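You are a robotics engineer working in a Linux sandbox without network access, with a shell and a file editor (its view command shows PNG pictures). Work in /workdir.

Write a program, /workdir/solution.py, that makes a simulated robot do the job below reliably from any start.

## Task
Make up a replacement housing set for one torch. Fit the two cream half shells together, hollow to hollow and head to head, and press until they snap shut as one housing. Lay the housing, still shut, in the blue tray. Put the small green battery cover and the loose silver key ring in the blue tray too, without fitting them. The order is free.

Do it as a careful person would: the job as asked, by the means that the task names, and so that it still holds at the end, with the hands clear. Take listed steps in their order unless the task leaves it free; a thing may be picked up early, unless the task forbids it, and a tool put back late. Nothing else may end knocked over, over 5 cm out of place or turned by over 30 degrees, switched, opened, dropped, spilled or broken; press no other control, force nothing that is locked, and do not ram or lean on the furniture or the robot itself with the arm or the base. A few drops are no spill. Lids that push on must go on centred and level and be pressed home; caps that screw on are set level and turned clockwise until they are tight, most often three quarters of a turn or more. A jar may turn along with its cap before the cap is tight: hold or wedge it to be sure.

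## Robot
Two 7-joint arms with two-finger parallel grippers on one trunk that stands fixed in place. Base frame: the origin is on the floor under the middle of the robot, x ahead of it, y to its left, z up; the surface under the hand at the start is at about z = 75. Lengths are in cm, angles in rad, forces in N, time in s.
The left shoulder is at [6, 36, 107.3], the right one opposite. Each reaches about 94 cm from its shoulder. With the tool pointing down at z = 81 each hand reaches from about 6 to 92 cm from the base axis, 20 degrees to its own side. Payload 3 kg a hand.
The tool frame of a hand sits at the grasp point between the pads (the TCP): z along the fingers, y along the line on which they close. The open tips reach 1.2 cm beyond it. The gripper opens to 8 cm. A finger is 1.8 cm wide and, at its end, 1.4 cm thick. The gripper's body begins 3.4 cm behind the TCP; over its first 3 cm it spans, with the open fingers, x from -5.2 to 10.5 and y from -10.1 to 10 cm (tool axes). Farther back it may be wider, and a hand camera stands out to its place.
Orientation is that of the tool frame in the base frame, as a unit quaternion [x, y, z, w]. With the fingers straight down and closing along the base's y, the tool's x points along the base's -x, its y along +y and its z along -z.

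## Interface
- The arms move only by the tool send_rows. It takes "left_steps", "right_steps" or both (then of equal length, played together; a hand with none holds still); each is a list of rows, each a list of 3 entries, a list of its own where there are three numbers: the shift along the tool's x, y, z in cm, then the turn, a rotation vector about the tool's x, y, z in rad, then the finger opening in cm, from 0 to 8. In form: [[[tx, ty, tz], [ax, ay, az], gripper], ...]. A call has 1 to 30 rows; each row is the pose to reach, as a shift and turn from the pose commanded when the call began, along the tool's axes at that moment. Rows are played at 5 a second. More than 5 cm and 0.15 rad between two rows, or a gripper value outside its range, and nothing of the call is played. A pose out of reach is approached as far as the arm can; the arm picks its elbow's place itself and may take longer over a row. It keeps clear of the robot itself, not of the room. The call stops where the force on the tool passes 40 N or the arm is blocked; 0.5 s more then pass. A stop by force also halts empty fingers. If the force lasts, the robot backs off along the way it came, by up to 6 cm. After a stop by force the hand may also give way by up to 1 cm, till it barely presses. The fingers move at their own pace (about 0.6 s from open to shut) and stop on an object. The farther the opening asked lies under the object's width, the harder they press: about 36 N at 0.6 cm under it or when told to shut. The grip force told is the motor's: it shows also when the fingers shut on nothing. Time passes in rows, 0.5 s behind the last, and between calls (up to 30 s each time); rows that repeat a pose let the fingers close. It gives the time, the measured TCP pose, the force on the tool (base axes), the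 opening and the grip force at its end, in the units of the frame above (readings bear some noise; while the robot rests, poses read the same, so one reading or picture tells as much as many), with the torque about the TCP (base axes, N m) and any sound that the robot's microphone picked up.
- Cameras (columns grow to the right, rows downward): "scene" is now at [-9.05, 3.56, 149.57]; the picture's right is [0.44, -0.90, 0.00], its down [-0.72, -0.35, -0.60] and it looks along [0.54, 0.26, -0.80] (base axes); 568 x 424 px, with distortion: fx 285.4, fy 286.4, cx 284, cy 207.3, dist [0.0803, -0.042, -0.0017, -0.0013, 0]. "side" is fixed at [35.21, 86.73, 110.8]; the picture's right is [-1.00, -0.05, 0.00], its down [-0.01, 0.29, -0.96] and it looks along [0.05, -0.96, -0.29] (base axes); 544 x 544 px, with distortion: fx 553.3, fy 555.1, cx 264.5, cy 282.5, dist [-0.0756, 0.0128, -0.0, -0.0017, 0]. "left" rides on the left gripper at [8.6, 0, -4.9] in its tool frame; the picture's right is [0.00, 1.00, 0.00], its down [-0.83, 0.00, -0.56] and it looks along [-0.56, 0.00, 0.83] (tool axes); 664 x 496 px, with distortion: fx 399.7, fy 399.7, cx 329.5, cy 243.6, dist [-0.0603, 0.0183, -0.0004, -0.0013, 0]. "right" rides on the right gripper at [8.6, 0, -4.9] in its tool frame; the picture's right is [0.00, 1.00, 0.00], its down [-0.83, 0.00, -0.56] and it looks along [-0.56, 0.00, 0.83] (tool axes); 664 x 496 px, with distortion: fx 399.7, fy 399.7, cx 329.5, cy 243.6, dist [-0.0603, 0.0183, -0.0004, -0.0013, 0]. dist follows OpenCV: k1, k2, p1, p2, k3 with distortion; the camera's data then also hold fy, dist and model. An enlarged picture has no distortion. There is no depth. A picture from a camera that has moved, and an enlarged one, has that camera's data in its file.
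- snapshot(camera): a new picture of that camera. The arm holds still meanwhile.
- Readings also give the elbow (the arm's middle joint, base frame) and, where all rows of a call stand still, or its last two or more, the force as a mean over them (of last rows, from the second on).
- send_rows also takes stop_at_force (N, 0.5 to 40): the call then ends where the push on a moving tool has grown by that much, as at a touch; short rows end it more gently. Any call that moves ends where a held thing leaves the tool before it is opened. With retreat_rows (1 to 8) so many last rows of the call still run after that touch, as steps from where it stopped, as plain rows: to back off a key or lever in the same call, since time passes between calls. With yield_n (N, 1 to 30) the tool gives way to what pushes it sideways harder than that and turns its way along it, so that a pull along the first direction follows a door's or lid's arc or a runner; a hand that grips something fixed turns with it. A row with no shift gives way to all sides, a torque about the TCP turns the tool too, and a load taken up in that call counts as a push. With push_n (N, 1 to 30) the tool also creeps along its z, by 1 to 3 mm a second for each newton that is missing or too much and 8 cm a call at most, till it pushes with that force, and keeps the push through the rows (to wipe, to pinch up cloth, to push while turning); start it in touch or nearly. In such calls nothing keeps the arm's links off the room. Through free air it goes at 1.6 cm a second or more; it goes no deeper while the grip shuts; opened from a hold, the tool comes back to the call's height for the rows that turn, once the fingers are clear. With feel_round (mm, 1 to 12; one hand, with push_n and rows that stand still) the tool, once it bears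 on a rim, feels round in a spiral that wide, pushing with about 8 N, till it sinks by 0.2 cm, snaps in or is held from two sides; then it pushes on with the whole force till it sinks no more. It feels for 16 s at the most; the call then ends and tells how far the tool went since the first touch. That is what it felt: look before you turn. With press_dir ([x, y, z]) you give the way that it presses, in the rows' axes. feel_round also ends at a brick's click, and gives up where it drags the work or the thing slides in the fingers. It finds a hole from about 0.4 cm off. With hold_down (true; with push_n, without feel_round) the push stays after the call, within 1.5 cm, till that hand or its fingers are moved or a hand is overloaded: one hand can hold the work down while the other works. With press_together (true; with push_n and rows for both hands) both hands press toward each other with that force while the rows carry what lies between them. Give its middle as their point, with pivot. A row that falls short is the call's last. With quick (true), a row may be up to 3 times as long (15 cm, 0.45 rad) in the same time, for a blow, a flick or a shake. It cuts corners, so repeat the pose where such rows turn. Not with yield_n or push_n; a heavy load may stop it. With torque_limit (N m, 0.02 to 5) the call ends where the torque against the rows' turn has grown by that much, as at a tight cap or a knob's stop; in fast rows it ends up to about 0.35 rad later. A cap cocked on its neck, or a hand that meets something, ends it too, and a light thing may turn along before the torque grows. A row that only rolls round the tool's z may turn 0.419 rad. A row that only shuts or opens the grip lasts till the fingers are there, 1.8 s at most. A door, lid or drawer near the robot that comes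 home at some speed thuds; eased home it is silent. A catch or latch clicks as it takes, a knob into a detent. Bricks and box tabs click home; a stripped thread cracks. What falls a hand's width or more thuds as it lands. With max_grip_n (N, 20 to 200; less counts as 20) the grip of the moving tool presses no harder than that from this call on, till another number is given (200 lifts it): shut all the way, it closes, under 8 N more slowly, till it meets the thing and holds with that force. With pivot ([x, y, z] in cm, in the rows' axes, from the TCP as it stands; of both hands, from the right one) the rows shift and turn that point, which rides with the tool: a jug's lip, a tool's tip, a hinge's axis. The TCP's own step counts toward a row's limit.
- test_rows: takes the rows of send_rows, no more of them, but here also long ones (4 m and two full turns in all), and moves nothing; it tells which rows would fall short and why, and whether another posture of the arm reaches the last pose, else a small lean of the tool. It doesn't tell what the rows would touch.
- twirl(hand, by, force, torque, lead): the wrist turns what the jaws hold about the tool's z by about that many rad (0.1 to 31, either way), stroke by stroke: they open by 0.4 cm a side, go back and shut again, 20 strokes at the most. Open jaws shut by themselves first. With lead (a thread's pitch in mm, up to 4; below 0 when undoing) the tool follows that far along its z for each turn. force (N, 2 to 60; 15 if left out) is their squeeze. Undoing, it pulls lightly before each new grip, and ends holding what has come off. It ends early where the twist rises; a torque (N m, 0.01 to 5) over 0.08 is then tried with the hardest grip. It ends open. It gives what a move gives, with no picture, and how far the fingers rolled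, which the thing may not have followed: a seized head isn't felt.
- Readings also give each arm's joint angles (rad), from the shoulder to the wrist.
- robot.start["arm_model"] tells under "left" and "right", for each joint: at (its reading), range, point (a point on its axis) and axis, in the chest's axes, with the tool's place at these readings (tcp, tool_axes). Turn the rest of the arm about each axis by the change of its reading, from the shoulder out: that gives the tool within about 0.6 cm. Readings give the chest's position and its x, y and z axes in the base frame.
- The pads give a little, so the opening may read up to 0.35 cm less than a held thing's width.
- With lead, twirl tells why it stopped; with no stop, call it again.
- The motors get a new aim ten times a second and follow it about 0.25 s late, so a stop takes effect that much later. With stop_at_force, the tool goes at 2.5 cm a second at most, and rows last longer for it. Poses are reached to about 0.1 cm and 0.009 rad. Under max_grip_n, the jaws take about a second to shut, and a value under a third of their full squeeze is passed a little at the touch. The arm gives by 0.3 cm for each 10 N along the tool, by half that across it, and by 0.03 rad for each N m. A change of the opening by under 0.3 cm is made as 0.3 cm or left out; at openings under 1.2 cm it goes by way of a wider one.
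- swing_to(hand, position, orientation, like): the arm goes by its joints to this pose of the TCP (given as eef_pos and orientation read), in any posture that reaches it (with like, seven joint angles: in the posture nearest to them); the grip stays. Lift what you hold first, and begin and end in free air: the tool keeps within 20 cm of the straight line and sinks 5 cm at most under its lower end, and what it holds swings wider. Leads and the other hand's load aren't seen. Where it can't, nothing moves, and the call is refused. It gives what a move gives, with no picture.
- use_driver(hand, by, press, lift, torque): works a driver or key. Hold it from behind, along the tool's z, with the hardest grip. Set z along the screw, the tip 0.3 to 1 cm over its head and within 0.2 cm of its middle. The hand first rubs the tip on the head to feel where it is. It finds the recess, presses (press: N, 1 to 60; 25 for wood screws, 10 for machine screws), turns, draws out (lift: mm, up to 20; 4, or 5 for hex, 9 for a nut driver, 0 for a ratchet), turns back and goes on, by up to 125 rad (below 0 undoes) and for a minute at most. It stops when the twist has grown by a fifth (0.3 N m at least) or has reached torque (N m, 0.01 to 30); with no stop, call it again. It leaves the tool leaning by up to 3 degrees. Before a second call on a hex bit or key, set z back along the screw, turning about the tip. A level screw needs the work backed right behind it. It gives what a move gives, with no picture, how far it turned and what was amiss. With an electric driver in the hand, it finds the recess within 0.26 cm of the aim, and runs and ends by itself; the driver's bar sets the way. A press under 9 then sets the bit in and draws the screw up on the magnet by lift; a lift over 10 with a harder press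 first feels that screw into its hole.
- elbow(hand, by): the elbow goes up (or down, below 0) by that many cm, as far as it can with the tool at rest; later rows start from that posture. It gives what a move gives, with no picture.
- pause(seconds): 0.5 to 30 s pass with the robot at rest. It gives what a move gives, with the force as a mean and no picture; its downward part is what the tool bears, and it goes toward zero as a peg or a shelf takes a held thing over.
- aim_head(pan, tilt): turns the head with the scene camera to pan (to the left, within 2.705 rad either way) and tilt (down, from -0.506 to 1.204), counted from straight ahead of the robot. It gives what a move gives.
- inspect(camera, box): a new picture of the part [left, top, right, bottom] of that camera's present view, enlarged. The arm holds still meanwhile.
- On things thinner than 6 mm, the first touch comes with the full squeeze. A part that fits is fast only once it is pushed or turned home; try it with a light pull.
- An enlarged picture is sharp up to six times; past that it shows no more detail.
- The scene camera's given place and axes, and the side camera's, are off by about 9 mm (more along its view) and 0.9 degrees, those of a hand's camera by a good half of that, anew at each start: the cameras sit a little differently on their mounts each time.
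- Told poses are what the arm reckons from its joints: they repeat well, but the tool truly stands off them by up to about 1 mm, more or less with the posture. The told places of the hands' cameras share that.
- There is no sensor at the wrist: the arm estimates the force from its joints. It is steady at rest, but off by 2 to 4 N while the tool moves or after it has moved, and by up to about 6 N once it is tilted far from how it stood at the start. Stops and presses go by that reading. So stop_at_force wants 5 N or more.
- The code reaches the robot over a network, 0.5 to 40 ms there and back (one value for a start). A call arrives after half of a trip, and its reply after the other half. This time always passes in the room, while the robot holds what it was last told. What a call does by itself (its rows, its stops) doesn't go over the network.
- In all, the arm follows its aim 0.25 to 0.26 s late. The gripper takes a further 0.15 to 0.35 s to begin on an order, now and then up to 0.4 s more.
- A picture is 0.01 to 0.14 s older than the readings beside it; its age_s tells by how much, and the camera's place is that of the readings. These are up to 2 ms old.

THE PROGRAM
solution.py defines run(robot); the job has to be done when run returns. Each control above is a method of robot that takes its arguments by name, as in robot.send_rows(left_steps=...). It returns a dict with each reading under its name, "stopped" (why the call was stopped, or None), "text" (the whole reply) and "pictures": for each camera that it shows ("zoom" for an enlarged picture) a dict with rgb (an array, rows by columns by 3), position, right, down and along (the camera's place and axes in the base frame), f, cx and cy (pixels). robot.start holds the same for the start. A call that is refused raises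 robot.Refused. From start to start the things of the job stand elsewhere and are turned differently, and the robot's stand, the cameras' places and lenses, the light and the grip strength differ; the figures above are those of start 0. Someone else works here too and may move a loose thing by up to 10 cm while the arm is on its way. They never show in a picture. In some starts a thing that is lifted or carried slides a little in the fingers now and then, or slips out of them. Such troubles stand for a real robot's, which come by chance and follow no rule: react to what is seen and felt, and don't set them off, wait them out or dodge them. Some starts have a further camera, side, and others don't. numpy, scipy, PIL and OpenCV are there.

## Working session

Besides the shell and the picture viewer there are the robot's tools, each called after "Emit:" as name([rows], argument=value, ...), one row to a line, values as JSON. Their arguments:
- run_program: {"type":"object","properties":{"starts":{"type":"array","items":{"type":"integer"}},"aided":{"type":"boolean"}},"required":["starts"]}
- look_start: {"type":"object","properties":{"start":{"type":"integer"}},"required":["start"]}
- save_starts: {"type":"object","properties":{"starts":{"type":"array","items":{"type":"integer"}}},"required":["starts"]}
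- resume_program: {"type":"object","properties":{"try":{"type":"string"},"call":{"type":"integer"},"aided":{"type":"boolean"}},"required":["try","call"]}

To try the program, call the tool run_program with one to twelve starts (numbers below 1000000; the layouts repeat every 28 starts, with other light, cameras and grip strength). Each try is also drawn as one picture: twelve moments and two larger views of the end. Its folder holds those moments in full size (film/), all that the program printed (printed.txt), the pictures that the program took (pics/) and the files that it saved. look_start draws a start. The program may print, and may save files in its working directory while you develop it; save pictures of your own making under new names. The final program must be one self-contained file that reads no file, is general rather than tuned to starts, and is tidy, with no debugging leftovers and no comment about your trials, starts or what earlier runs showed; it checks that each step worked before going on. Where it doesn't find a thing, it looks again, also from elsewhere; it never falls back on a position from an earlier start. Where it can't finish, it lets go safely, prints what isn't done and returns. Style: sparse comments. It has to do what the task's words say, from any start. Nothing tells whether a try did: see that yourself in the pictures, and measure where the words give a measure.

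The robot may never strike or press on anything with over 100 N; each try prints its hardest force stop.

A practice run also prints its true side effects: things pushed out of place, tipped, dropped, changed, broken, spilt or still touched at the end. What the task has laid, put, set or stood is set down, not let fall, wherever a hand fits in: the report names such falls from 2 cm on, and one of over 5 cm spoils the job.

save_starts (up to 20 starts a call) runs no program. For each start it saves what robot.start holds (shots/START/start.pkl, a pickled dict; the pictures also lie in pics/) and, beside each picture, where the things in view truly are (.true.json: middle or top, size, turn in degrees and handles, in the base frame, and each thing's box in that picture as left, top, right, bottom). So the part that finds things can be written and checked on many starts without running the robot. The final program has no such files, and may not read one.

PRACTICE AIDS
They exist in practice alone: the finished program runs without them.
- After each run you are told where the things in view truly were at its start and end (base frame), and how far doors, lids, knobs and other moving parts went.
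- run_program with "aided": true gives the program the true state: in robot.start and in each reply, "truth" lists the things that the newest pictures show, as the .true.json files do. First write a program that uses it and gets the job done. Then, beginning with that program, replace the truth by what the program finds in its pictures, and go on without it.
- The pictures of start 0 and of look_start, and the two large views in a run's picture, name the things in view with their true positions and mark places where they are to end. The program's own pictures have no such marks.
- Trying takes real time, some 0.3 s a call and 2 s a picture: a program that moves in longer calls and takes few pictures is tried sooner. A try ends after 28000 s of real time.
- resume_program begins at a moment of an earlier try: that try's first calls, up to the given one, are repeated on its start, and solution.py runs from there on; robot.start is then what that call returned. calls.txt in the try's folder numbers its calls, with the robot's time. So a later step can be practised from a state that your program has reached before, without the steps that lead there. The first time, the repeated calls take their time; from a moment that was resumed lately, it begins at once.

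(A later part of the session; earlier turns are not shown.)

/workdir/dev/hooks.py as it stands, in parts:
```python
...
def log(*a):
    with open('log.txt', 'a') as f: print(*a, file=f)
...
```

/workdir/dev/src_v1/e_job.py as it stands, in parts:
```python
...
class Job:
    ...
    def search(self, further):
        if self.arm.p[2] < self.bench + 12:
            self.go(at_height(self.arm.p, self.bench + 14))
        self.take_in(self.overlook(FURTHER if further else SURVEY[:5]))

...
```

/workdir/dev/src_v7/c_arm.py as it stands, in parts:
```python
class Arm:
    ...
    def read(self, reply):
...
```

Emit:
run_program(starts=[273,276,277,285,287,289], aided=true)

```text
start 273: the program ran to its end; ended at 81 s after 41 calls; force stops 0; side effects: key ring was dropped, not set down; key ring was let fall 7 cm into its place; picture: runs/076_start273/film.png
truly, at the start (base frame, cm): lower shell middle [45.7, -32.7, 75.7], turned 57.0 degrees; blue parts tray top [52.6, 8.9, 75.3], turned 94.0 degrees; battery cover middle [61.3, -9.0, 75.2], turned -59.0 degrees; blue parts tray middle [52.6, 8.9, 77.0], turned 94.0 degrees; key ring middle [64.4, -23.1, 75.1], turned 141.0 degrees; press lever middle [68.9, 21.2, 100.2], turned to -0.0 degrees (shut 0.0, open 100.0); press ram middle [74.0, 17.0, 91.0], slid to -0.0 (shut 0.0, open 5.2); mating upper half middle [52.8, -8.0, 75.7], turned 90.0 degrees; torch button middle [68.0, 31.3, 76.4], slid to -0.0 (shut 0.0, open 0.1); light module middle [73.1, -31.9, 75.5], turned -96.0 degrees; light module middle [73.4, -26.1, 75.7], turned -131.0 degrees; torch middle [69.0, 32.0, 76.2], turned 159.0 degrees; screw jar middle [61.0, 36.0, 78.0], turned 90.0 degrees; light module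 middle [76.6, -27.7, 75.7], turned -106.0 degrees; light module middle [77.3, -30.5, 75.7], turned 59.0 degrees; light module middle [77.0, -35.9, 75.5], turned -80.0 degrees
truly, at the end (base frame, cm): lower shell middle [45.7, -32.7, 75.7], turned 57.0 degrees; blue parts tray top [52.6, 9.1, 75.3], turned 93.0 degrees; battery cover middle [61.3, -9.0, 75.2], turned -59.0 degrees; blue parts tray middle [52.6, 9.1, 77.0], turned 93.0 degrees; key ring middle [51.3, 11.1, 75.5], turned -146.0 degrees; mating upper half middle [52.8, -8.0, 75.7], turned 90.0 degrees; press ram middle [74.0, 17.0, 91.0], slid to -0.0 (shut 0.0, open 5.2); press lever middle [68.9, 21.2, 100.2], turned to -0.0 degrees (shut 0.0, open 100.0); torch button middle [68.0, 31.3, 76.4], slid to -0.0 (shut 0.0, open 0.1); screw jar middle [61.0, 36.0, 78.0], turned 90.0 degrees; torch middle [69.0, 32.0, 76.2], turned 159.0 degrees; steel parts dish middle [45.0, 42.0, 76.7], turned 90.0 degrees; pliers middle [44.9, 53.8, 75.8], turned -180.0 degrees; light module middle [73.4, -26.1, 75.7], turned -131.0 degrees; light tester middle [91.0, 32.0, 78.1], turned 90.0 degrees; tester power slider middle [85.3, 34.9, 81.7], slid to 0.0 (shut 0.0, open 1.0)
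truly, parts that move: press lever turns from 0 (shut) to 100 (open) degrees: -0 at the start, -0 to -0 on the way, -0 at the end; press ram slides from 0 (shut) to 52 (open) mm: -0 at the start, -0 to -0 on the way, -0 at the end; torch button slides from 0 (shut) to 1 (open) mm: -0 at the start, -0 to -0 on the way, -0 at the end; tester power slider slides from 0 (shut) to 10 (open) mm: 0 at the start, 0 to 0 on the way, 0 at the end; module switch slides from 0 (shut) to 0 (open) mm: -0 at the start, -0 to -0 on the way, -0 at the end

start 276: the program ran to its end; ended at 92 s after 48 calls; force stops 0; side effects: key ring was dropped, not set down; key ring was let fall 6 cm into its place; picture: runs/076_start276/film.png
truly, at the start (base frame, cm): lower shell middle [42.7, -17.5, 75.7], turned 93.0 degrees; blue parts tray top [40.3, 28.1, 75.3], turned 67.0 degrees; battery cover middle [67.6, -19.3, 75.2], turned 32.0 degrees; blue parts tray middle [40.3, 28.1, 77.0], turned 67.0 degrees; key ring middle [61.4, -14.5, 75.1], turned 31.0 degrees; press lever middle [68.9, 26.2, 100.2], turned to -0.0 degrees (shut 0.0, open 100.0); press ram middle [74.0, 22.0, 91.0], slid to -0.0 (shut 0.0, open 5.2); light module middle [73.1, -27.0, 75.5], turned -96.0 degrees; light module middle [73.4, -21.1, 75.7], turned -131.0 degrees; screw jar middle [61.0, 41.0, 78.0], turned 90.0 degrees; torch button middle [68.0, 36.2, 76.4], slid to -0.0 (shut 0.0, open 0.1); light module middle [77.3, -25.5, 75.7], turned 59.0 degrees; light module middle [76.6, -22.7, 75.7], turned -106.0 degrees; light module middle [77.0, -30.9, 75.5], turned -80.0 degrees; torch middle [69.0, 37.0, 76.2], turned 159.0 degrees; light module middle [81.5, -27.5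, 75.7], turned -95.0 degrees
truly, at the end (base frame, cm): lower shell middle [42.7, -17.5, 75.7], turned 93.0 degrees; blue parts tray top [40.3, 28.1, 75.3], turned 67.0 degrees; battery cover middle [67.6, -19.3, 75.2], turned 32.0 degrees; blue parts tray middle [40.3, 28.1, 77.0], turned 67.0 degrees; key ring middle [31.6, 16.9, 75.1], turned -52.0 degrees; mating upper half middle [52.8, -3.0, 75.7], turned 90.0 degrees; steel parts dish middle [45.0, 47.0, 76.7], turned 90.0 degrees; screw jar middle [61.0, 41.0, 78.0], turned 90.0 degrees; pliers middle [44.9, 58.8, 75.8], turned 180.0 degrees; press lever middle [68.9, 26.2, 100.2], turned to -0.0 degrees (shut 0.0, open 100.0); torch button middle [68.0, 36.2, 76.4], slid to -0.0 (shut 0.0, open 0.1); press ram middle [74.0, 22.0, 91.0], slid to -0.0 (shut 0.0, open 5.2); torch middle [69.0, 37.0, 76.2], turned 159.0 degrees
truly, parts that move: press lever turns from 0 (shut) to 100 (open) degrees: -0 at the start, -0 to -0 on the way, -0 at the end; press ram slides from 0 (shut) to 52 (open) mm: -0 at the start, -0 to -0 on the way, -0 at the end; torch button slides from 0 (shut) to 1 (open) mm: -0 at the start, -0 to -0 on the way, -0 at the end

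start 277: the program ran to its end; ended at 246 s after 155 calls; force stops 0; side effects: none; picture: runs/076_start277/film.png
truly, at the start (base frame, cm): lower shell middle [54.0, -12.2, 75.7], turned -17.0 degrees; blue parts tray top [49.6, 20.0, 75.3], turned 44.0 degrees; battery cover middle [58.9, -19.5, 75.2], turned 6.0 degrees; blue parts tray middle [49.6, 20.0, 77.0], turned 44.0 degrees; key ring middle [58.9, -36.1, 75.1], turned -113.0 degrees; press lever middle [68.9, 26.2, 100.2], turned to -0.0 degrees (shut 0.0, open 100.0); press ram middle [74.0, 22.0, 91.0], slid to -0.0 (shut 0.0, open 5.2); mating upper half middle [52.8, -3.0, 75.7], turned 90.0 degrees; light module middle [73.1, -27.0, 75.5], turned -96.0 degrees; light module middle [73.4, -21.1, 75.7], turned -131.0 degrees; screw jar middle [61.0, 41.0, 78.0], turned 90.0 degrees; torch button middle [68.0, 36.2, 76.4], slid to -0.0 (shut 0.0, open 0.1); light module middle [76.6, -22.7, 75.7], turned -106.0 degrees; light module middle [77.3, -25.5, 75.7], turned 59.0 degrees; light module middle [77.0, -30.9, 75.5], turned -80.0 degrees; torch middle [69.0, 37.0, 76.2], turned 159.0 degrees
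truly, at the end (base frame, cm): lower shell middle [54.0, -12.2, 75.7], turned -17.0 degrees; blue parts tray top [49.9, 20.6, 75.3], turned 44.0 degrees; battery cover middle [58.9, -19.5, 75.2], turned 6.0 degrees; blue parts tray middle [49.9, 20.6, 77.0], turned 44.0 degrees; key ring middle [49.6, 19.3, 75.5], turned 16.0 degrees; mating upper half middle [52.8, -3.0, 75.7], turned 90.0 degrees; press ram middle [74.0, 22.0, 91.0], slid to -0.0 (shut 0.0, open 5.2); screw jar middle [61.0, 41.0, 78.0], turned 90.0 degrees; press lever middle [68.9, 26.2, 100.2], turned to -0.0 degrees (shut 0.0, open 100.0); torch button middle [68.0, 36.2, 76.4], slid to -0.0 (shut 0.0, open 0.1); torch middle [69.0, 37.0, 76.2], turned 159.0 degrees; steel parts dish middle [45.0, 47.0, 76.7], turned 90.0 degrees; pliers middle [44.9, 58.8, 75.8], turned 180.0 degrees; tester power slider middle [85.3, 39.9, 81.7], slid to 0.0 (shut 0.0, open 1.0); light tester middle [91.0, 37.0, 78.1], turned 90.0 degrees; kitchen scale middle [71.0, 54.0, 75.9], turned 90.0 degrees
truly, parts that move: press lever turns from 0 (shut) to 100 (open) degrees: -0 at the start, -0 to -0 on the way, -0 at the end; press ram slides from 0 (shut) to 52 (open) mm: -0 at the start, -0 to -0 on the way, -0 at the end; torch button slides from 0 (shut) to 1 (open) mm: -0 at the start, -0 to -0 on the way, -0 at the end; module switch slides from 0 (shut) to 0 (open) mm: -0 at the start, -0 to -0 on the way, -0 at the end; tester power slider slides from 0 (shut) to 10 (open) mm: 0 at the start, 0 to 0 on the way, 0 at the end

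start 285: the program ran to its end; ended at 118 s after 68 calls; force stops 0; side effects: key ring was let fall 5 cm into its place; picture: runs/076_start285/film.png
truly, at the start (base frame, cm): lower shell middle [42.5, -36.4, 75.7], turned 54.0 degrees; blue parts tray top [49.9, 16.7, 75.3], turned 41.0 degrees; battery cover middle [60.9, -8.8, 75.2], turned 75.0 degrees; blue parts tray middle [49.9, 16.7, 77.0], turned 41.0 degrees; key ring middle [64.2, -20.2, 75.1], turned -120.0 degrees; press lever middle [68.9, 26.2, 100.2], turned to -0.0 degrees (shut 0.0, open 100.0); press ram middle [74.0, 22.0, 91.0], slid to -0.0 (shut 0.0, open 5.2); torch button middle [68.0, 36.3, 76.4], slid to -0.0 (shut 0.0, open 0.1); mating upper half middle [52.8, -3.0, 75.7], turned 90.0 degrees; screw jar middle [61.0, 41.0, 78.0], turned 90.0 degrees; torch middle [69.0, 37.0, 76.2], turned 159.0 degrees; light module middle [73.1, -26.9, 75.5], turned -96.0 degrees; light module middle [73.4, -21.1, 75.7], turned -131.0 degrees; torch middle [72.8, -45.2, 76.2], turned 64.0 degrees; light module middle [77.0, -30.9, 75.5], turned -80.0 degrees; tester power slider middle [85.3, 39.9, 81.7], slid to 0.0 (shut 0.0, open 1.0)
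truly, at the end (base frame, cm): lower shell middle [42.5, -36.4, 75.7], turned 54.0 degrees; blue parts tray top [49.9, 16.7, 75.3], turned 41.0 degrees; battery cover middle [60.9, -8.8, 75.2], turned 75.0 degrees; blue parts tray middle [49.9, 16.7, 77.0], turned 41.0 degrees; key ring middle [45.5, 13.5, 75.5], turned -135.0 degrees; mating upper half middle [52.8, -3.0, 75.7], turned 90.0 degrees; press ram middle [74.0, 22.0, 91.0], slid to -0.0 (shut 0.0, open 5.2); press lever middle [68.9, 26.2, 100.2], turned to -0.0 degrees (shut 0.0, open 100.0); screw jar middle [61.0, 41.0, 78.0], turned 90.0 degrees; torch button middle [68.0, 36.3, 76.4], slid to -0.0 (shut 0.0, open 0.1); torch middle [69.0, 37.0, 76.2], turned 159.0 degrees; steel parts dish middle [45.0, 47.0, 76.7], turned 90.0 degrees; pliers middle [44.9, 58.8, 75.8], turned -180.0 degrees
truly, parts that move: press lever turns from 0 (shut) to 100 (open) degrees: -0 at the start, -0 to -0 on the way, -0 at the end; press ram slides from 0 (shut) to 52 (open) mm: -0 at the start, -0 to -0 on the way, -0 at the end; torch button slides from 0 (shut) to 1 (open) mm: -0 at the start, -0 to -0 on the way, -0 at the end; tester power slider slides from 0 (shut) to 10 (open) mm: 0 at the start, 0 to 0 on the way, 0 at the end; module switch slides from 0 (shut) to 0 (open) mm: -0 at the start, -0 to -0 on the way, -0 at the end

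start 287: the program ran to its end; ended at 260 s after 160 calls; force stops 0; side effects: none; picture: runs/076_start287/film.png
truly, at the start (base frame, cm): lower shell middle [47.9, -10.9, 75.7], turned 13.0 degrees; blue parts tray top [47.0, 16.1, 75.3], turned 135.0 degrees; battery cover middle [69.2, -9.3, 75.2], turned -138.0 degrees; blue parts tray middle [47.0, 16.1, 77.0], turned 135.0 degrees; key ring middle [68.1, -22.5, 75.1], turned -165.0 degrees; press lever middle [73.9, 21.2, 100.2], turned to -0.0 degrees (shut 0.0, open 100.0); press ram middle [79.0, 17.0, 91.0], slid to -0.0 (shut 0.0, open 5.2); screw jar middle [66.0, 36.0, 78.0], turned 90.0 degrees; steel parts dish middle [50.0, 42.0, 76.7], turned 90.0 degrees; torch button middle [73.0, 31.3, 76.4], slid to -0.0 (shut 0.0, open 0.1); torch middle [74.0, 32.0, 76.2], turned 159.0 degrees; mating upper half middle [57.8, -8.0, 75.7], turned 90.0 degrees; light module middle [78.4, -26.1, 75.7], turned -131.0 degrees; light module middle [78.1, -31.9, 75.5], turned -96.0 degrees; pliers middle [49.9, 53.8, 75.8], turned -180.0 degrees; light module middle [81.6, -27.7, 75.7], turned -106.0 degrees
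truly, at the end (base frame, cm): lower shell middle [47.9, -10.9, 75.7], turned 13.0 degrees; blue parts tray top [47.4, 16.6, 75.3], turned 136.0 degrees; battery cover middle [69.2, -9.3, 75.2], turned -138.0 degrees; blue parts tray middle [47.4, 16.6, 77.0], turned 136.0 degrees; key ring middle [46.4, 15.5, 75.5], turned 17.0 degrees; mating upper half middle [57.8, -8.0, 75.7], turned 90.0 degrees; steel parts dish middle [50.0, 42.0, 76.7], turned 90.0 degrees; screw jar middle [66.0, 36.0, 78.0], turned 90.0 degrees; press lever middle [73.9, 21.2, 100.2], turned to -0.0 degrees (shut 0.0, open 100.0); torch button middle [73.0, 31.3, 76.4], slid to -0.0 (shut 0.0, open 0.1); press ram middle [79.0, 17.0, 91.0], slid to -0.0 (shut 0.0, open 5.2); torch middle [74.0, 32.0, 76.2], turned 159.0 degrees; pliers middle [49.9, 53.8, 75.8], turned -180.0 degrees
truly, parts that move: press lever turns from 0 (shut) to 100 (open) degrees: -0 at the start, -0 to -0 on the way, -0 at the end; press ram slides from 0 (shut) to 52 (open) mm: -0 at the start, -0 to -0 on the way, -0 at the end; torch button slides from 0 (shut) to 1 (open) mm: -0 at the start, -0 to -0 on the way, -0 at the end; module switch slides from 0 (shut) to 0 (open) mm: -0 at the start, -0 to -0 on the way, -0 at the end

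start 289: the program ran to its end; ended at 144 s after 87 calls; force stops 0; side effects: key ring was let fall 4 cm into its place; picture: runs/076_start289/film.png
truly, at the start (base frame, cm): lower shell middle [54.8, 8.6, 75.7], turned -2.0 degrees; blue parts tray top [40.5, 28.4, 75.3], turned -102.0 degrees; battery cover middle [59.8, -5.0, 75.2], turned -128.0 degrees; blue parts tray middle [40.5, 28.4, 77.0], turned -102.0 degrees; key ring middle [67.1, -12.3, 75.1], turned 108.0 degrees; press lever middle [68.9, 26.2, 100.2], turned to -0.0 degrees (shut 0.0, open 100.0); mating upper half middle [52.8, -3.0, 75.7], turned 90.0 degrees; press ram middle [74.0, 22.0, 91.0], slid to -0.0 (shut 0.0, open 5.2); light module middle [73.4, -21.1, 75.7], turned -131.0 degrees; screw jar middle [61.0, 41.0, 78.0], turned 90.0 degrees; steel parts dish middle [45.0, 47.0, 76.7], turned 90.0 degrees; light module middle [73.1, -26.9, 75.5], turned -96.0 degrees; light module middle [76.6, -22.7, 75.7], turned -106.0 degrees; light module middle [77.3, -25.5, 75.7], turned 59.0 degrees; torch middle [69.0, 37.0, 76.2], turned 159.0 degrees; light module middle [77.0, -30.9, 75.5], turned -80.0 degrees
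truly, at the end (base frame, cm): lower shell middle [54.8, 8.6, 75.7], turned -2.0 degrees; blue parts tray top [40.5, 28.4, 75.3], turned -102.0 degrees; battery cover middle [59.8, -5.0, 75.2], turned -128.0 degrees; blue parts tray middle [40.5, 28.4, 77.0], turned -102.0 degrees; key ring middle [39.4, 15.6, 75.1], turned 152.0 degrees; steel parts dish middle [45.0, 47.0, 76.7], turned 90.0 degrees; screw jar middle [61.0, 41.0, 78.0], turned 90.0 degrees; mating upper half middle [52.8, -3.0, 75.7], turned 90.0 degrees; press lever middle [68.9, 26.2, 100.2], turned to -0.0 degrees (shut 0.0, open 100.0); torch middle [69.0, 37.0, 76.2], turned 159.0 degrees; press ram middle [74.0, 22.0, 91.0], slid to -0.0 (shut 0.0, open 5.2); pliers middle [44.9, 58.8, 75.8], turned -180.0 degrees; kitchen scale middle [71.0, 54.0, 75.9], turned 90.0 degrees
truly, parts that move: press lever turns from 0 (shut) to 100 (open) degrees: -0 at the start, -0 to -0 on the way, -0 at the end; press ram slides from 0 (shut) to 52 (open) mm: -0 at the start, -0 to -0 on the way, -0 at the end; torch button slides from 0 (shut) to 1 (open) mm: -0 at the start, -0 to -0 on the way, -0 at the end; module switch slides from 0 (shut) to 0 (open) mm: -0 at the start, -0 to -0 on the way, -0 at the end
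```

```bash
cd /workdir && for s in 273 276 277 285 287 289; do echo "== $s"; sed -n '/ grip /,$p' runs/076_start$s/log.txt | cut -c1-170; done; python3 - <<'E'
import glob,cv2,numpy as np
ims=[]
for s in (273,276,277,285,287,289):
    f=sorted(glob.glob(f'/workdir/runs/076_start{s}/pics/*_zoom.png'))[-1]
    ims.append(cv2.resize(cv2.imread(f),(440,330)))
cv2.imwrite('/workdir/dev/m2.png',np.vstack([np.hstack(ims[:3]),np.hstack(ims[3:])]))
E
```

```text
== 273
 grip [ 0.068  0.029 -0.042] [-1.1 -2.7  2.8] 2.36 30
0.7 0 2.36 [-0.1 -3.1 -0.6] ([52.6, 9.1, 77.0], 93.0, 0) ([52.2, 8.2, 80.3], -132.0, 0) [52.02  8.24 81.41]
TROUBLE stopped in row 1 (right hand): the held thing left the tool; the commanded pose is now the measured one [52.02  8.26 83.81]
== 276
 grip [-0.028 -0.011 -0.025] [-0.9  1.   5.4] 2.38 29
0.7 0 2.38 [-0.4 -0.5  1.2] ([40.3, 28.1, 77.0], 67.0, 0) ([40.2, 27.3, 80.4], -130.0, 0) [40.11 27.37 81.55]
0.7 1 2.38 [ 0.2 -1.2  1.2] ([40.3, 28.1, 77.0], 67.0, 0) ([39.7, 27.7, 80.4], -130.0, 0) [39.55 27.75 81.56]
TROUBLE stopped in row 3 (right hand): the held thing left the tool; the commanded pose is now the measured one [30.74 16.78 81.55]
== 277
 grip [ 0.016  0.066 -0.023] [-0.1 -1.6  4.1] 2.37 30
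0.7 0 2.37 [ 0.3 -0.4 -0.8] ([49.6, 20.0, 77.0], 44.0, 0) ([49.7, 19.4, 80.4], 49.0, 0) [49.34 19.52 81.59]
0.7 1 2.37 [-1.6 -0.7 -0.2] ([49.6, 20.0, 77.0], 43.0, 0) ([49.3, 19.8, 80.4], 49.0, 0) [49.02 19.93 81.64]
0.7 2 2.37 [ 0.  -0.8  0.2] ([49.6, 20.0, 77.0], 44.0, 0) ([49.1, 19.2, 80.4], -38.0, 0) [49.12 19.61 81.57]
0.7 4 2.37 [-0.4 -1.2 -0.1] ([49.6, 20.0, 77.0], 44.0, 0) ([49.2, 19.2, 80.5], -104.0, 0) [49.47 19.46 81.68]
0.7 5 2.37 [ 0.6 -0.8  0.2] ([49.6, 20.0, 77.0], 44.0, 0) ([49.7, 19.0, 80.3], -19.0, 1) [49.59 19.36 81.55]
0.7 6 2.37 [-0.8 -1.4 -0.4] ([49.6, 20.0, 77.0], 44.0, 0) ([49.4, 19.5, 80.4], 23.0, 0) [49.07 19.75 81.59]
0.7 7 2.37 [-0.4 -0.3 -0.1] ([49.6, 20.0, 77.0], 44.0, 0) ([49.1, 19.3, 80.4], -33.0, 0) [49.1  19.73 81.64]
0.7 8 2.37 [ 0.7 -0.7 -0.3] ([49.6, 20.0, 77.0], 44.0, 0) ([48.9, 19.5, 80.4], -42.0, 0) [48.93 19.96 81.64]
0.7 9 2.37 [-0.3 -0.7  0.2] ([49.6, 20.0, 77.0], 44.0, 0) ([48.9, 19.4, 80.4], -65.0, 0) [49.03 19.8  81.59]
0.7 10 2.37 [ 0.6 -1.6 -0.2] ([49.6, 20.0, 77.0], 44.0, 0) ([49.5, 19.1, 80.4], -62.0, 0) [49.6  19.46 81.64]
0.7 11 2.37 [0.8 0.1 1.1] ([49.6, 20.0, 77.0], 44.0, 0) ([49.6, 19.4, 80.3], 54.0, 0) [49.29 19.49 81.52]
0.0 0 2.37 [-0.2 -0.8 -0.5] ([49.5, 20.2, 77.0], 43.0, 0) ([50.4, 19.1, 79.6], 11.0, 0) [50.1  19.38 80.86]
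0.0 1 2.37 [-0.1 -1.  -0.2] ([49.7, 20.4, 77.0], 44.0, 0) ([49.2, 19.1, 79.6], -63.0, 0) [49.3  19.52 80.85]
0.0 2 2.37 [ 0.5 -0.3 -0.1] ([49.7, 20.4, 77.0], 44.0, 0) ([49.3, 19.8, 79.6], 52.0, 1) [48.99 19.95 80.85]
0.0 3 2.37 [0.2 0.5 1.1] ([49.8, 20.5, 77.0], 44.0, 0) ([49.1, 19.2, 79.7], -90.0, 0) [49.33 19.47 80.87]
0.0 4 2.37 [-1.4 -0.5  0.1] ([49.8, 20.5, 77.0], 44.0, 0) ([49.8, 19.2, 79.7], 20.0, 1) [49.52 19.41 80.9 ]
0.0 5 2.37 [-0.1 -0.4 -0.3] ([49.8, 20.5, 77.0], 44.0, 0) ([49.7, 19.3, 79.7], 44.0, 1) [49.35 19.44 80.92]
0.0 6 2.37 [-0.6 -1.4 -0.2] ([49.8, 20.5, 77.0], 44.0, 0) ([48.9, 19.7, 79.6], -21.0, 1) [48.86 20.1  80.8 ]
0.0 7 2.37 [ 1.2 -0.6 -0.4] ([49.8, 20.5, 77.0], 44.0, 0) ([49.0, 19.3, 79.7], -98.0, 1) [49.22 19.55 80.94]
0.0 8 2.37 [-0.5 -0.6  0.6] ([49.8, 20.6, 77.0], 44.0, 0) ([49.8, 19.3, 79.7], 33.0, 1) [49.52 19.45 80.94]
0.0 9 2.37 [ 0.3 -0.5 -0.3] ([49.8, 20.6, 77.0], 44.0, 0) ([49.3, 19.2, 79.6], -66.0, 1) [49.42 19.52 80.86]
0.0 10 2.37 [ 0.2 -1.8  1.1] ([49.8, 20.6, 77.0], 44.0, 0) ([49.9, 19.0, 79.6], -24.0, 1) [49.83 19.36 80.81]
0.0 11 2.37 [-0.8 -0.1  0.1] ([49.8, 20.6, 77.0], 44.0, 0) ([49.6, 19.3, 79.6], 16.0, 1) [49.29 19.52 80.88]
 down 0.04 [ 0.1 -0.4  0.6] 2.37
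== 285
 grip [ 0.022 -0.002 -0.007] [-0.3  0.9  4.3] 2.45 29
0.7 0 2.45 [-0.4  0.8  1.4] ([49.9, 16.7, 77.0], 41.0, 0) ([49.5, 16.0, 80.4], 37.0, 0) [49.38 16.05 81.58]
0.7 1 2.45 [ 0.7 -0.4  1.1] ([49.9, 16.7, 77.0], 41.0, 0) ([49.2, 16.5, 80.4], 37.0, 0) [49.   16.48 81.59]
0.7 2 2.45 [-1.   0.7  0.3] ([49.9, 16.7, 77.0], 41.0, 0) ([49.2, 16.1, 80.4], -51.0, 0) [49.18 16.27 81.54]
0.7 3 2.45 [ 0.8 -0.7  0.8] ([49.9, 16.7, 77.0], 41.0, 0) ([49.9, 15.7, 80.5], -53.0, 0) [49.91 15.87 81.63]
0.7 4 2.45 [1.5 1.4 0. ] ([49.9, 16.7, 77.0], 41.0, 0) ([49.3, 15.9, 80.4], -117.0, 0) [49.44 15.95 81.55]
0.7 5 2.45 [0.4 1.4 0.5] ([49.9, 16.7, 77.0], 41.0, 0) ([49.9, 15.7, 80.5], -32.0, 0) [49.84 15.78 81.67]
TROUBLE stopped in row 7 (right hand): the held thing left the tool; the commanded pose is now the measured one [46.5  13.94 81.54]
== 287
 grip [-0.01  -0.056 -0.023] [-0.9 -0.6  3.4] 2.37 29
0.7 0 2.37 [ 0.4 -2.1  0. ] ([47.0, 16.1, 77.0], 135.0, 0) ([46.4, 15.4, 80.4], 52.0, 0) [46.42 15.45 81.51]
0.7 1 2.37 [-1.2 -0.8 -0.4] ([47.0, 16.1, 77.0], 135.0, 0) ([46.0, 15.8, 80.4], 52.0, 0) [46.04 15.78 81.53]
0.7 2 2.37 [-0.9 -1.3 -0.5] ([47.0, 16.1, 77.0], 135.0, 0) ([46.2, 15.7, 80.5], -36.0, 0) [46.23 15.67 81.62]
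0.7 3 2.37 [ 1.1 -1.2 -1.2] ([47.0, 16.1, 77.0], 135.0, 0) ([46.8, 15.2, 80.4], -38.0, 0) [46.86 15.2  81.55]
0.7 4 2.37 [ 0.4  0.3 -0.7] ([47.0, 16.1, 77.0], 135.0, 0) ([46.4, 15.5, 80.4], -102.0, 0) [46.43 15.44 81.53]
0.7 5 2.37 [-0.4 -0.3 -0.6] ([47.0, 16.1, 77.0], 135.0, 0) ([46.8, 15.3, 80.4], -17.0, 0) [46.87 15.29 81.53]
0.7 6 2.37 [-0.4 -1.2 -0.7] ([47.0, 16.1, 77.0], 135.0, 0) ([46.2, 15.6, 80.5], 25.0, 0) [46.27 15.57 81.63]
0.7 7 2.37 [-0.4 -1.1 -0.3] ([47.0, 16.1, 77.0], 135.0, 0) ([46.2, 15.6, 80.5], -31.0, 0) [46.23 15.61 81.65]
0.7 8 2.37 [ 0.3 -1.2 -1.1] ([47.0, 16.1, 77.0], 135.0, 0) ([46.1, 15.9, 80.4], -39.0, 0) [46.08 15.86 81.5 ]
0.7 9 2.37 [-0.9 -0.3 -1.6] ([47.0, 16.1, 77.0], 135.0, 0) ([46.1, 15.8, 80.4], -63.0, 0) [46.08 15.74 81.56]
0.7 10 2.37 [-0.4 -1.1 -0.4] ([47.0, 16.1, 77.0], 135.0, 0) ([46.8, 15.3, 80.4], -60.0, 0) [46.79 15.31 81.52]
0.7 11 2.37 [ 0.2 -0.8  0.1] ([47.0, 16.1, 77.0], 135.0, 0) ([46.4, 15.3, 80.5], 56.0, 0) [46.45 15.34 81.6 ]
0.0 0 2.37 [-0.1 -1.3 -0.7] ([47.0, 16.2, 77.0], 135.0, 0) ([47.1, 15.2, 79.7], 13.0, 0) [47.17 15.2  80.8 ]
0.0 1 2.37 [ 0.   0.1 -1.6] ([47.0, 16.2, 77.0], 135.0, 0) ([46.4, 15.4, 79.7], -61.0, 0) [46.44 15.38 80.82]
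0.0 2 2.37 [-0.2 -1.  -0.5] ([47.0, 16.2, 77.0], 135.0, 0) ([46.0, 15.8, 79.7], 54.0, 0) [46.06 15.83 80.79]
0.0 3 2.37 [ 0.2 -1.6 -0.7] ([47.1, 16.3, 77.0], 135.0, 0) ([46.5, 15.3, 79.7], -89.0, 0) [46.45 15.3  80.81]
0.0 4 2.37 [-0.1 -0.5 -1. ] ([47.1, 16.4, 77.0], 135.0, 0) ([46.5, 15.4, 79.7], 21.0, 0) [46.59 15.34 80.88]
0.0 5 2.37 [-0.4 -1.1 -0.2] ([47.2, 16.4, 77.0], 135.0, 0) ([46.5, 15.4, 79.8], 45.0, 0) [46.54 15.39 80.9 ]
0.0 6 2.37 [-0.2 -0.4 -1.2] ([47.2, 16.4, 77.0], 135.0, 0) ([45.9, 16.0, 79.7], -20.0, 0) [45.92 15.93 80.87]
0.0 7 2.37 [-0.3 -0.1 -0.1] ([47.2, 16.4, 77.0], 135.0, 0) ([46.4, 15.5, 79.7], -97.0, 0) [46.4  15.5  80.88]
0.0 8 2.37 [ 0.  -0.7 -1.4] ([47.2, 16.4, 77.0], 135.0, 0) ([46.6, 15.4, 79.9], 34.0, 0) [46.59 15.32 80.98]
0.0 9 2.37 [ 0.4 -1.2 -1.4] ([47.2, 16.4, 77.0], 135.0, 0) ([46.6, 15.4, 79.8], -65.0, 0) [46.55 15.35 80.89]
0.0 10 2.37 [ 0.1 -0.7 -0.6] ([47.2, 16.4, 77.0], 135.0, 0) ([46.9, 15.4, 79.7], -23.0, 0) [46.96 15.33 80.82]
0.0 11 2.37 [ 0.2 -0.5 -1.6] ([47.3, 16.6, 77.0], 136.0, 0) ([46.3, 15.5, 79.7], 17.0, 0) [46.4  15.44 80.86]
 down 0.02 [-0.4  0.3  0.3] 2.37
== 289
 grip [ 0.018 -0.017 -0.013] [ 0.5 -0.4  3.7] 2.47 28
0.7 0 2.47 [1.1 0.  0.2] ([40.5, 28.4, 77.0], -102.0, 0) ([39.9, 27.5, 80.4], -147.0, 0) [40.02 27.47 81.55]
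0.7 1 2.47 [ 0.2  0.  -0.1] ([40.5, 28.4, 77.0], -102.0, 0) ([39.5, 27.7, 80.4], -147.0, 0) [39.65 27.69 81.5 ]
0.7 2 2.47 [ 0.8 -0.6  0. ] ([40.5, 28.4, 77.0], -102.0, 0) ([39.9, 27.8, 80.4], 126.0, 1) [39.9  27.69 81.55]
0.7 3 2.47 [ 0.6 -0.8  0.3] ([40.5, 28.4, 77.0], -102.0, 0) ([40.7, 27.5, 80.3], 124.0, 2) [40.64 27.37 81.42]
0.7 4 2.47 [ 0.7 -1.2 -0.1] ([40.5, 28.4, 77.0], -102.0, 0) ([40.2, 27.5, 80.3], 61.0, 9) [40.13 27.43 81.41]
0.7 5 2.47 [ 0.4 -1.   0.8] ([40.5, 28.4, 77.0], -102.0, 0) ([40.4, 27.4, 80.3], 146.0, 13) [40.48 27.31 81.46]
0.7 6 2.47 [-0.2 -0.2 -1. ] ([40.5, 28.4, 77.0], -102.0, 0) ([39.8, 27.7, 80.4], -172.0, 14) [39.85 27.65 81.54]
0.7 7 2.47 [ 0.3 -0.5  0. ] ([40.5, 28.4, 77.0], -102.0, 0) ([39.9, 27.7, 80.4], 133.0, 16) [39.85 27.61 81.47]
0.7 8 2.47 [ 0.4 -1.1 -0.7] ([40.5, 28.4, 77.0], -102.0, 0) ([39.7, 27.9, 80.5], 125.0, 17) [39.67 27.8  81.61]
0.7 9 2.47 [-0.2 -1.2 -0.7] ([40.5, 28.4, 77.0], -102.0, 0) ([39.8, 27.8, 80.3], 102.0, 20) [39.75 27.72 81.41]
TROUBLE stopped in row 7 (right hand): the held thing left the tool; the commanded pose is now the measured one [40.4  24.37 81.43]
```

View /workdir/dev/m2.png

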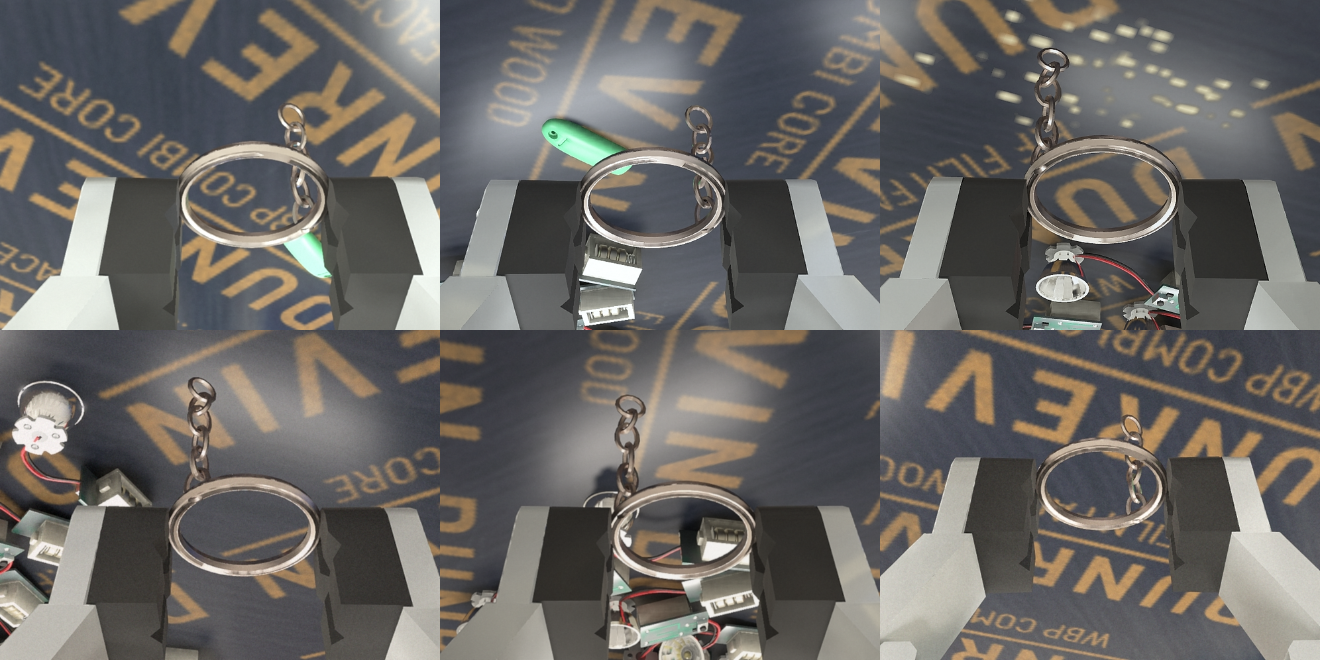

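```bash
cd /workdir && python3 - <<'E'
import glob,re,collections
rows=[]
for f in sorted(glob.glob('runs/0*/log.txt')):
    n=int(f[5:8])
    if n in (70,71,75,76): continue
    L=open(f).read().splitlines()
    for i,l in enumerate(L):
        if l.startswith('pick ring'):
            seg=[]
            for x in L[i+1:]:
                if x.startswith('pick '): break
                seg.append(x)
            g=[x for x in seg if x.startswith(' grip')]
            if not g: continue
            m=re.search(r'\] (\d\.\d+)',g[0].split(']',1)[1])
            lost=[x for x in seg if x.startswith('TROUBLE')]
            down=[x for x in seg if x.startswith(' down')]
            rows.append((n,f[9:-8],float(m[1]) if m else None,lost[0][8:40]+lost[0][-24:] if lost else '',down[0][:12] if down else ''))
c=collections.Counter((r[0]>30,r[2],bool(r[3])) for r in rows)
for k in sorted(c,key=str): print(k,c[k])
for r in rows:
    if r[0]<=30 and (r[3] or abs(float(r[4].split()[1] if r[4] else 0))>0.3): print(r)
print(sum(r[0]<=30 for r in rows))
E
grep -l "Trying again" runs/02*/printed.txt runs/030*/printed.txt | wc -l; ls runs/029_start* -d | head -3; ls runs/029_start$(ls runs | grep ^029 | head -1 | sed 's/.*start//')
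```

```text
(False, 2.32, False) 1
(False, 2.33, False) 1
(False, 2.34, False) 1
(False, 2.36, False) 7
(False, 2.36, True) 1
(False, 2.37, False) 3
(False, 2.38, False) 5
(False, 2.38, True) 2
(False, 2.4, False) 5
(False, 2.4, True) 3
(False, 2.42, False) 1
(False, 2.44, False) 4
(False, 2.44, True) 1
(False, 2.45, False) 5
(False, 2.45, True) 1
(False, 2.46, False) 5
(False, 2.46, True) 1
(False, 2.48, False) 2
(True, 0.0, True) 1
(True, 2.35, False) 2
(True, 2.35, True) 2
(True, 2.36, False) 5
(True, 2.36, True) 1
(True, 2.37, False) 11
(True, 2.37, True) 2
(True, 2.38, False) 32
(True, 2.38, True) 10
(True, 2.39, False) 8
(True, 2.39, True) 2
(True, 2.4, False) 2
(True, 2.4, True) 1
(True, 2.41, False) 8
(True, 2.41, True) 1
(True, 2.42, False) 6
(True, 2.42, True) 2
(True, 2.43, False) 2
(True, 2.43, True) 2
(True, 2.44, False) 13
(True, 2.44, True) 4
(True, 2.45, False) 25
(True, 2.45, True) 4
(True, 2.46, False) 17
(True, 2.46, True) 1
(True, 2.47, False) 1
(True, 2.48, False) 1
(17, 'start10', 2.37, '', ' down 0.75 [')
(17, 'start27', 2.46, 'a pose is out of reach 170pose is out of reach 170', ' down 0.46 [')
(17, 'start5', 2.45, 'stopped in row 14 (right hand):  now the measured one 86', ' down 0.39 [')
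(17, 'start9', 2.4, 'stopped in row 4 (right hand): tnow the measured one 145', ' down 0.0 [-')
(17, 'start9', 2.4, 'a pose is out of reach 164pose is out of reach 164', ' down 0.87 [')
(23, 'start2', 2.4, 'stopped in row 4 (right hand): t 112 [44.46 25.9  82.91]', '')
(28, 'start0', 2.44, 'the ring is not held 386 [38.38  386 [38.38 21.88 77.8 ]', ' down 1.17 [')
(28, 'start0', 2.36, 'stopped in row 8 (right hand): t 398 [38.4  21.84 80.97]', '')
(28, 'start0', 2.38, 'stopped in row 3 (right hand): t 413 [38.2  21.79 80.85]', '')
(29, 'start2', 2.36, '', ' down 0.34 [')
(30, 'start10', 2.38, 'stopped in row 10 (right hand):  229 [59.5  -1.68 80.88]', '')
(30, 'start13', 2.46, '', ' down 0.32 [')
49
9
runs/029_start0
runs/029_start2
runs/029_start5
calls.txt
film
film.png
log.txt
pics
printed.txt
solution.py
trace.txt
```

```bash
cd /workdir && for n in 017 020 023 024 025 026 027 028 029 030 031; do d=$(ls -d runs/${n}_* | head -1); echo "$n $(grep -c 'CHAIN = ' $d/solution.py) $(grep -n 'over = ' $d/solution.py | head -1)"; done; python3 - <<'E'
import glob,re
for f in sorted(glob.glob('/workdir/runs/02[3-9]*/log.txt')+glob.glob('/workdir/runs/030*/log.txt')):
    L=open(f).read().splitlines()
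    k=[i for i,l in enumerate(L) if l.startswith('pick ring')]
    if not k: continue
    t=[l[:60] for l in L[k[0]:] if l.startswith('tray')]
    print(f[14:-8],len(k),t[0][:34] if t else '', t[-1][:40] if t else '')
E
```

```text
017 0 
020 0 
023 1 1095:        over = self.top + self.load.hang + TRAY_HEIGHT + 0.6
024 1 1228:        over = self.top + self.load.hang + TRAY_HEIGHT + 0.6
025 1 1228:        over = self.top + self.load.hang + TRAY_HEIGHT + 0.6
026 1 1228:        over = self.top + self.load.hang + TRAY_HEIGHT + 0.6
027 1 1226:        over = self.top + self.load.hang + TRAY_HEIGHT + 0.6
028 1 1237:        over = self.top + self.load.hang + TRAY_HEIGHT + 0.6
029 1 1237:        over = self.top + self.load.hang + TRAY_HEIGHT + 0.6
030 1 1278:        over = self.top + self.load.hang + TRAY_HEIGHT + 0.6
031 1 1315:        over = self.top + self.load.hang + TRAY_HEIGHT + 0.6
023_start11 1 tray [52.865 12.923 75.059] [ 3. - tray [52.865 12.923 75.059] [ 3. -2.  0.
023_start15 1 tray [36.817 17.489 75.017] [ 1. - tray [36.817 17.489 75.017] [ 1. -5.  0.
023_start2 1  
023_start27 1 tray [52.541 25.311 75.013] [ 2.   tray [52.541 25.311 75.013] [ 2.  1. -0.
023_start6 1 tray [42.462 28.568 75.09 ] [3. 3. tray [42.462 28.568 75.09 ] [3. 3. 0.] 1
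023_start9 1 tray [40.354 28.622 74.995] [3. 3. tray [40.354 28.622 74.995] [3. 3. 0.] 1
028_start0 9 tray [37.693 18.294 75.022] [3. 2. tray [37.693 18.294 75.022] [3. 2. 0.] 1
029_start0 1  
029_start2 10  
029_start5 2  
029_start7 4  
030_start1 1 tray [44.475 22.407 75.01 ] [-3. - tray [44.475 22.407 75.01 ] [-3. -3. -0.
030_start10 2 tray [55.633 23.775 74.949] [-4.   tray [55.633 23.775 74.949] [-4.  5.  0.
030_start12 1 tray [44.317 15.732 75.068] [-3. - tray [44.317 15.732 75.068] [-3. -3. -0.
030_start13 1 tray [42.854 24.802 75.008] [ 3. - tray [42.854 24.802 75.008] [ 3. -3.  0.
030_start14 1 tray [34.053 16.486 75.002] [-4. - tray [34.053 16.486 75.002] [-4. -4.  0.
030_start3 1 tray [43.733  8.956 75.022] [-3. - tray [43.733  8.956 75.022] [-3. -3. -0.
030_start4 1 tray [43.878 13.344 75.054] [-3.   tray [43.878 13.344 75.054] [-3.  2.  0.
030_start5 1 tray [49.949 16.788 75.011] [ 2. - tray [49.949 16.788 75.011] [ 2. -2.  0.
030_start7 1 tray [47.033 16.202 74.989] [2. 3. tray [47.033 16.202 74.989] [2. 3. 0.] 1
030_start8 1 tray [40.422 23.999 75.063] [ 3. - tray [40.422 23.999 75.063] [ 3. -3.  0.
```

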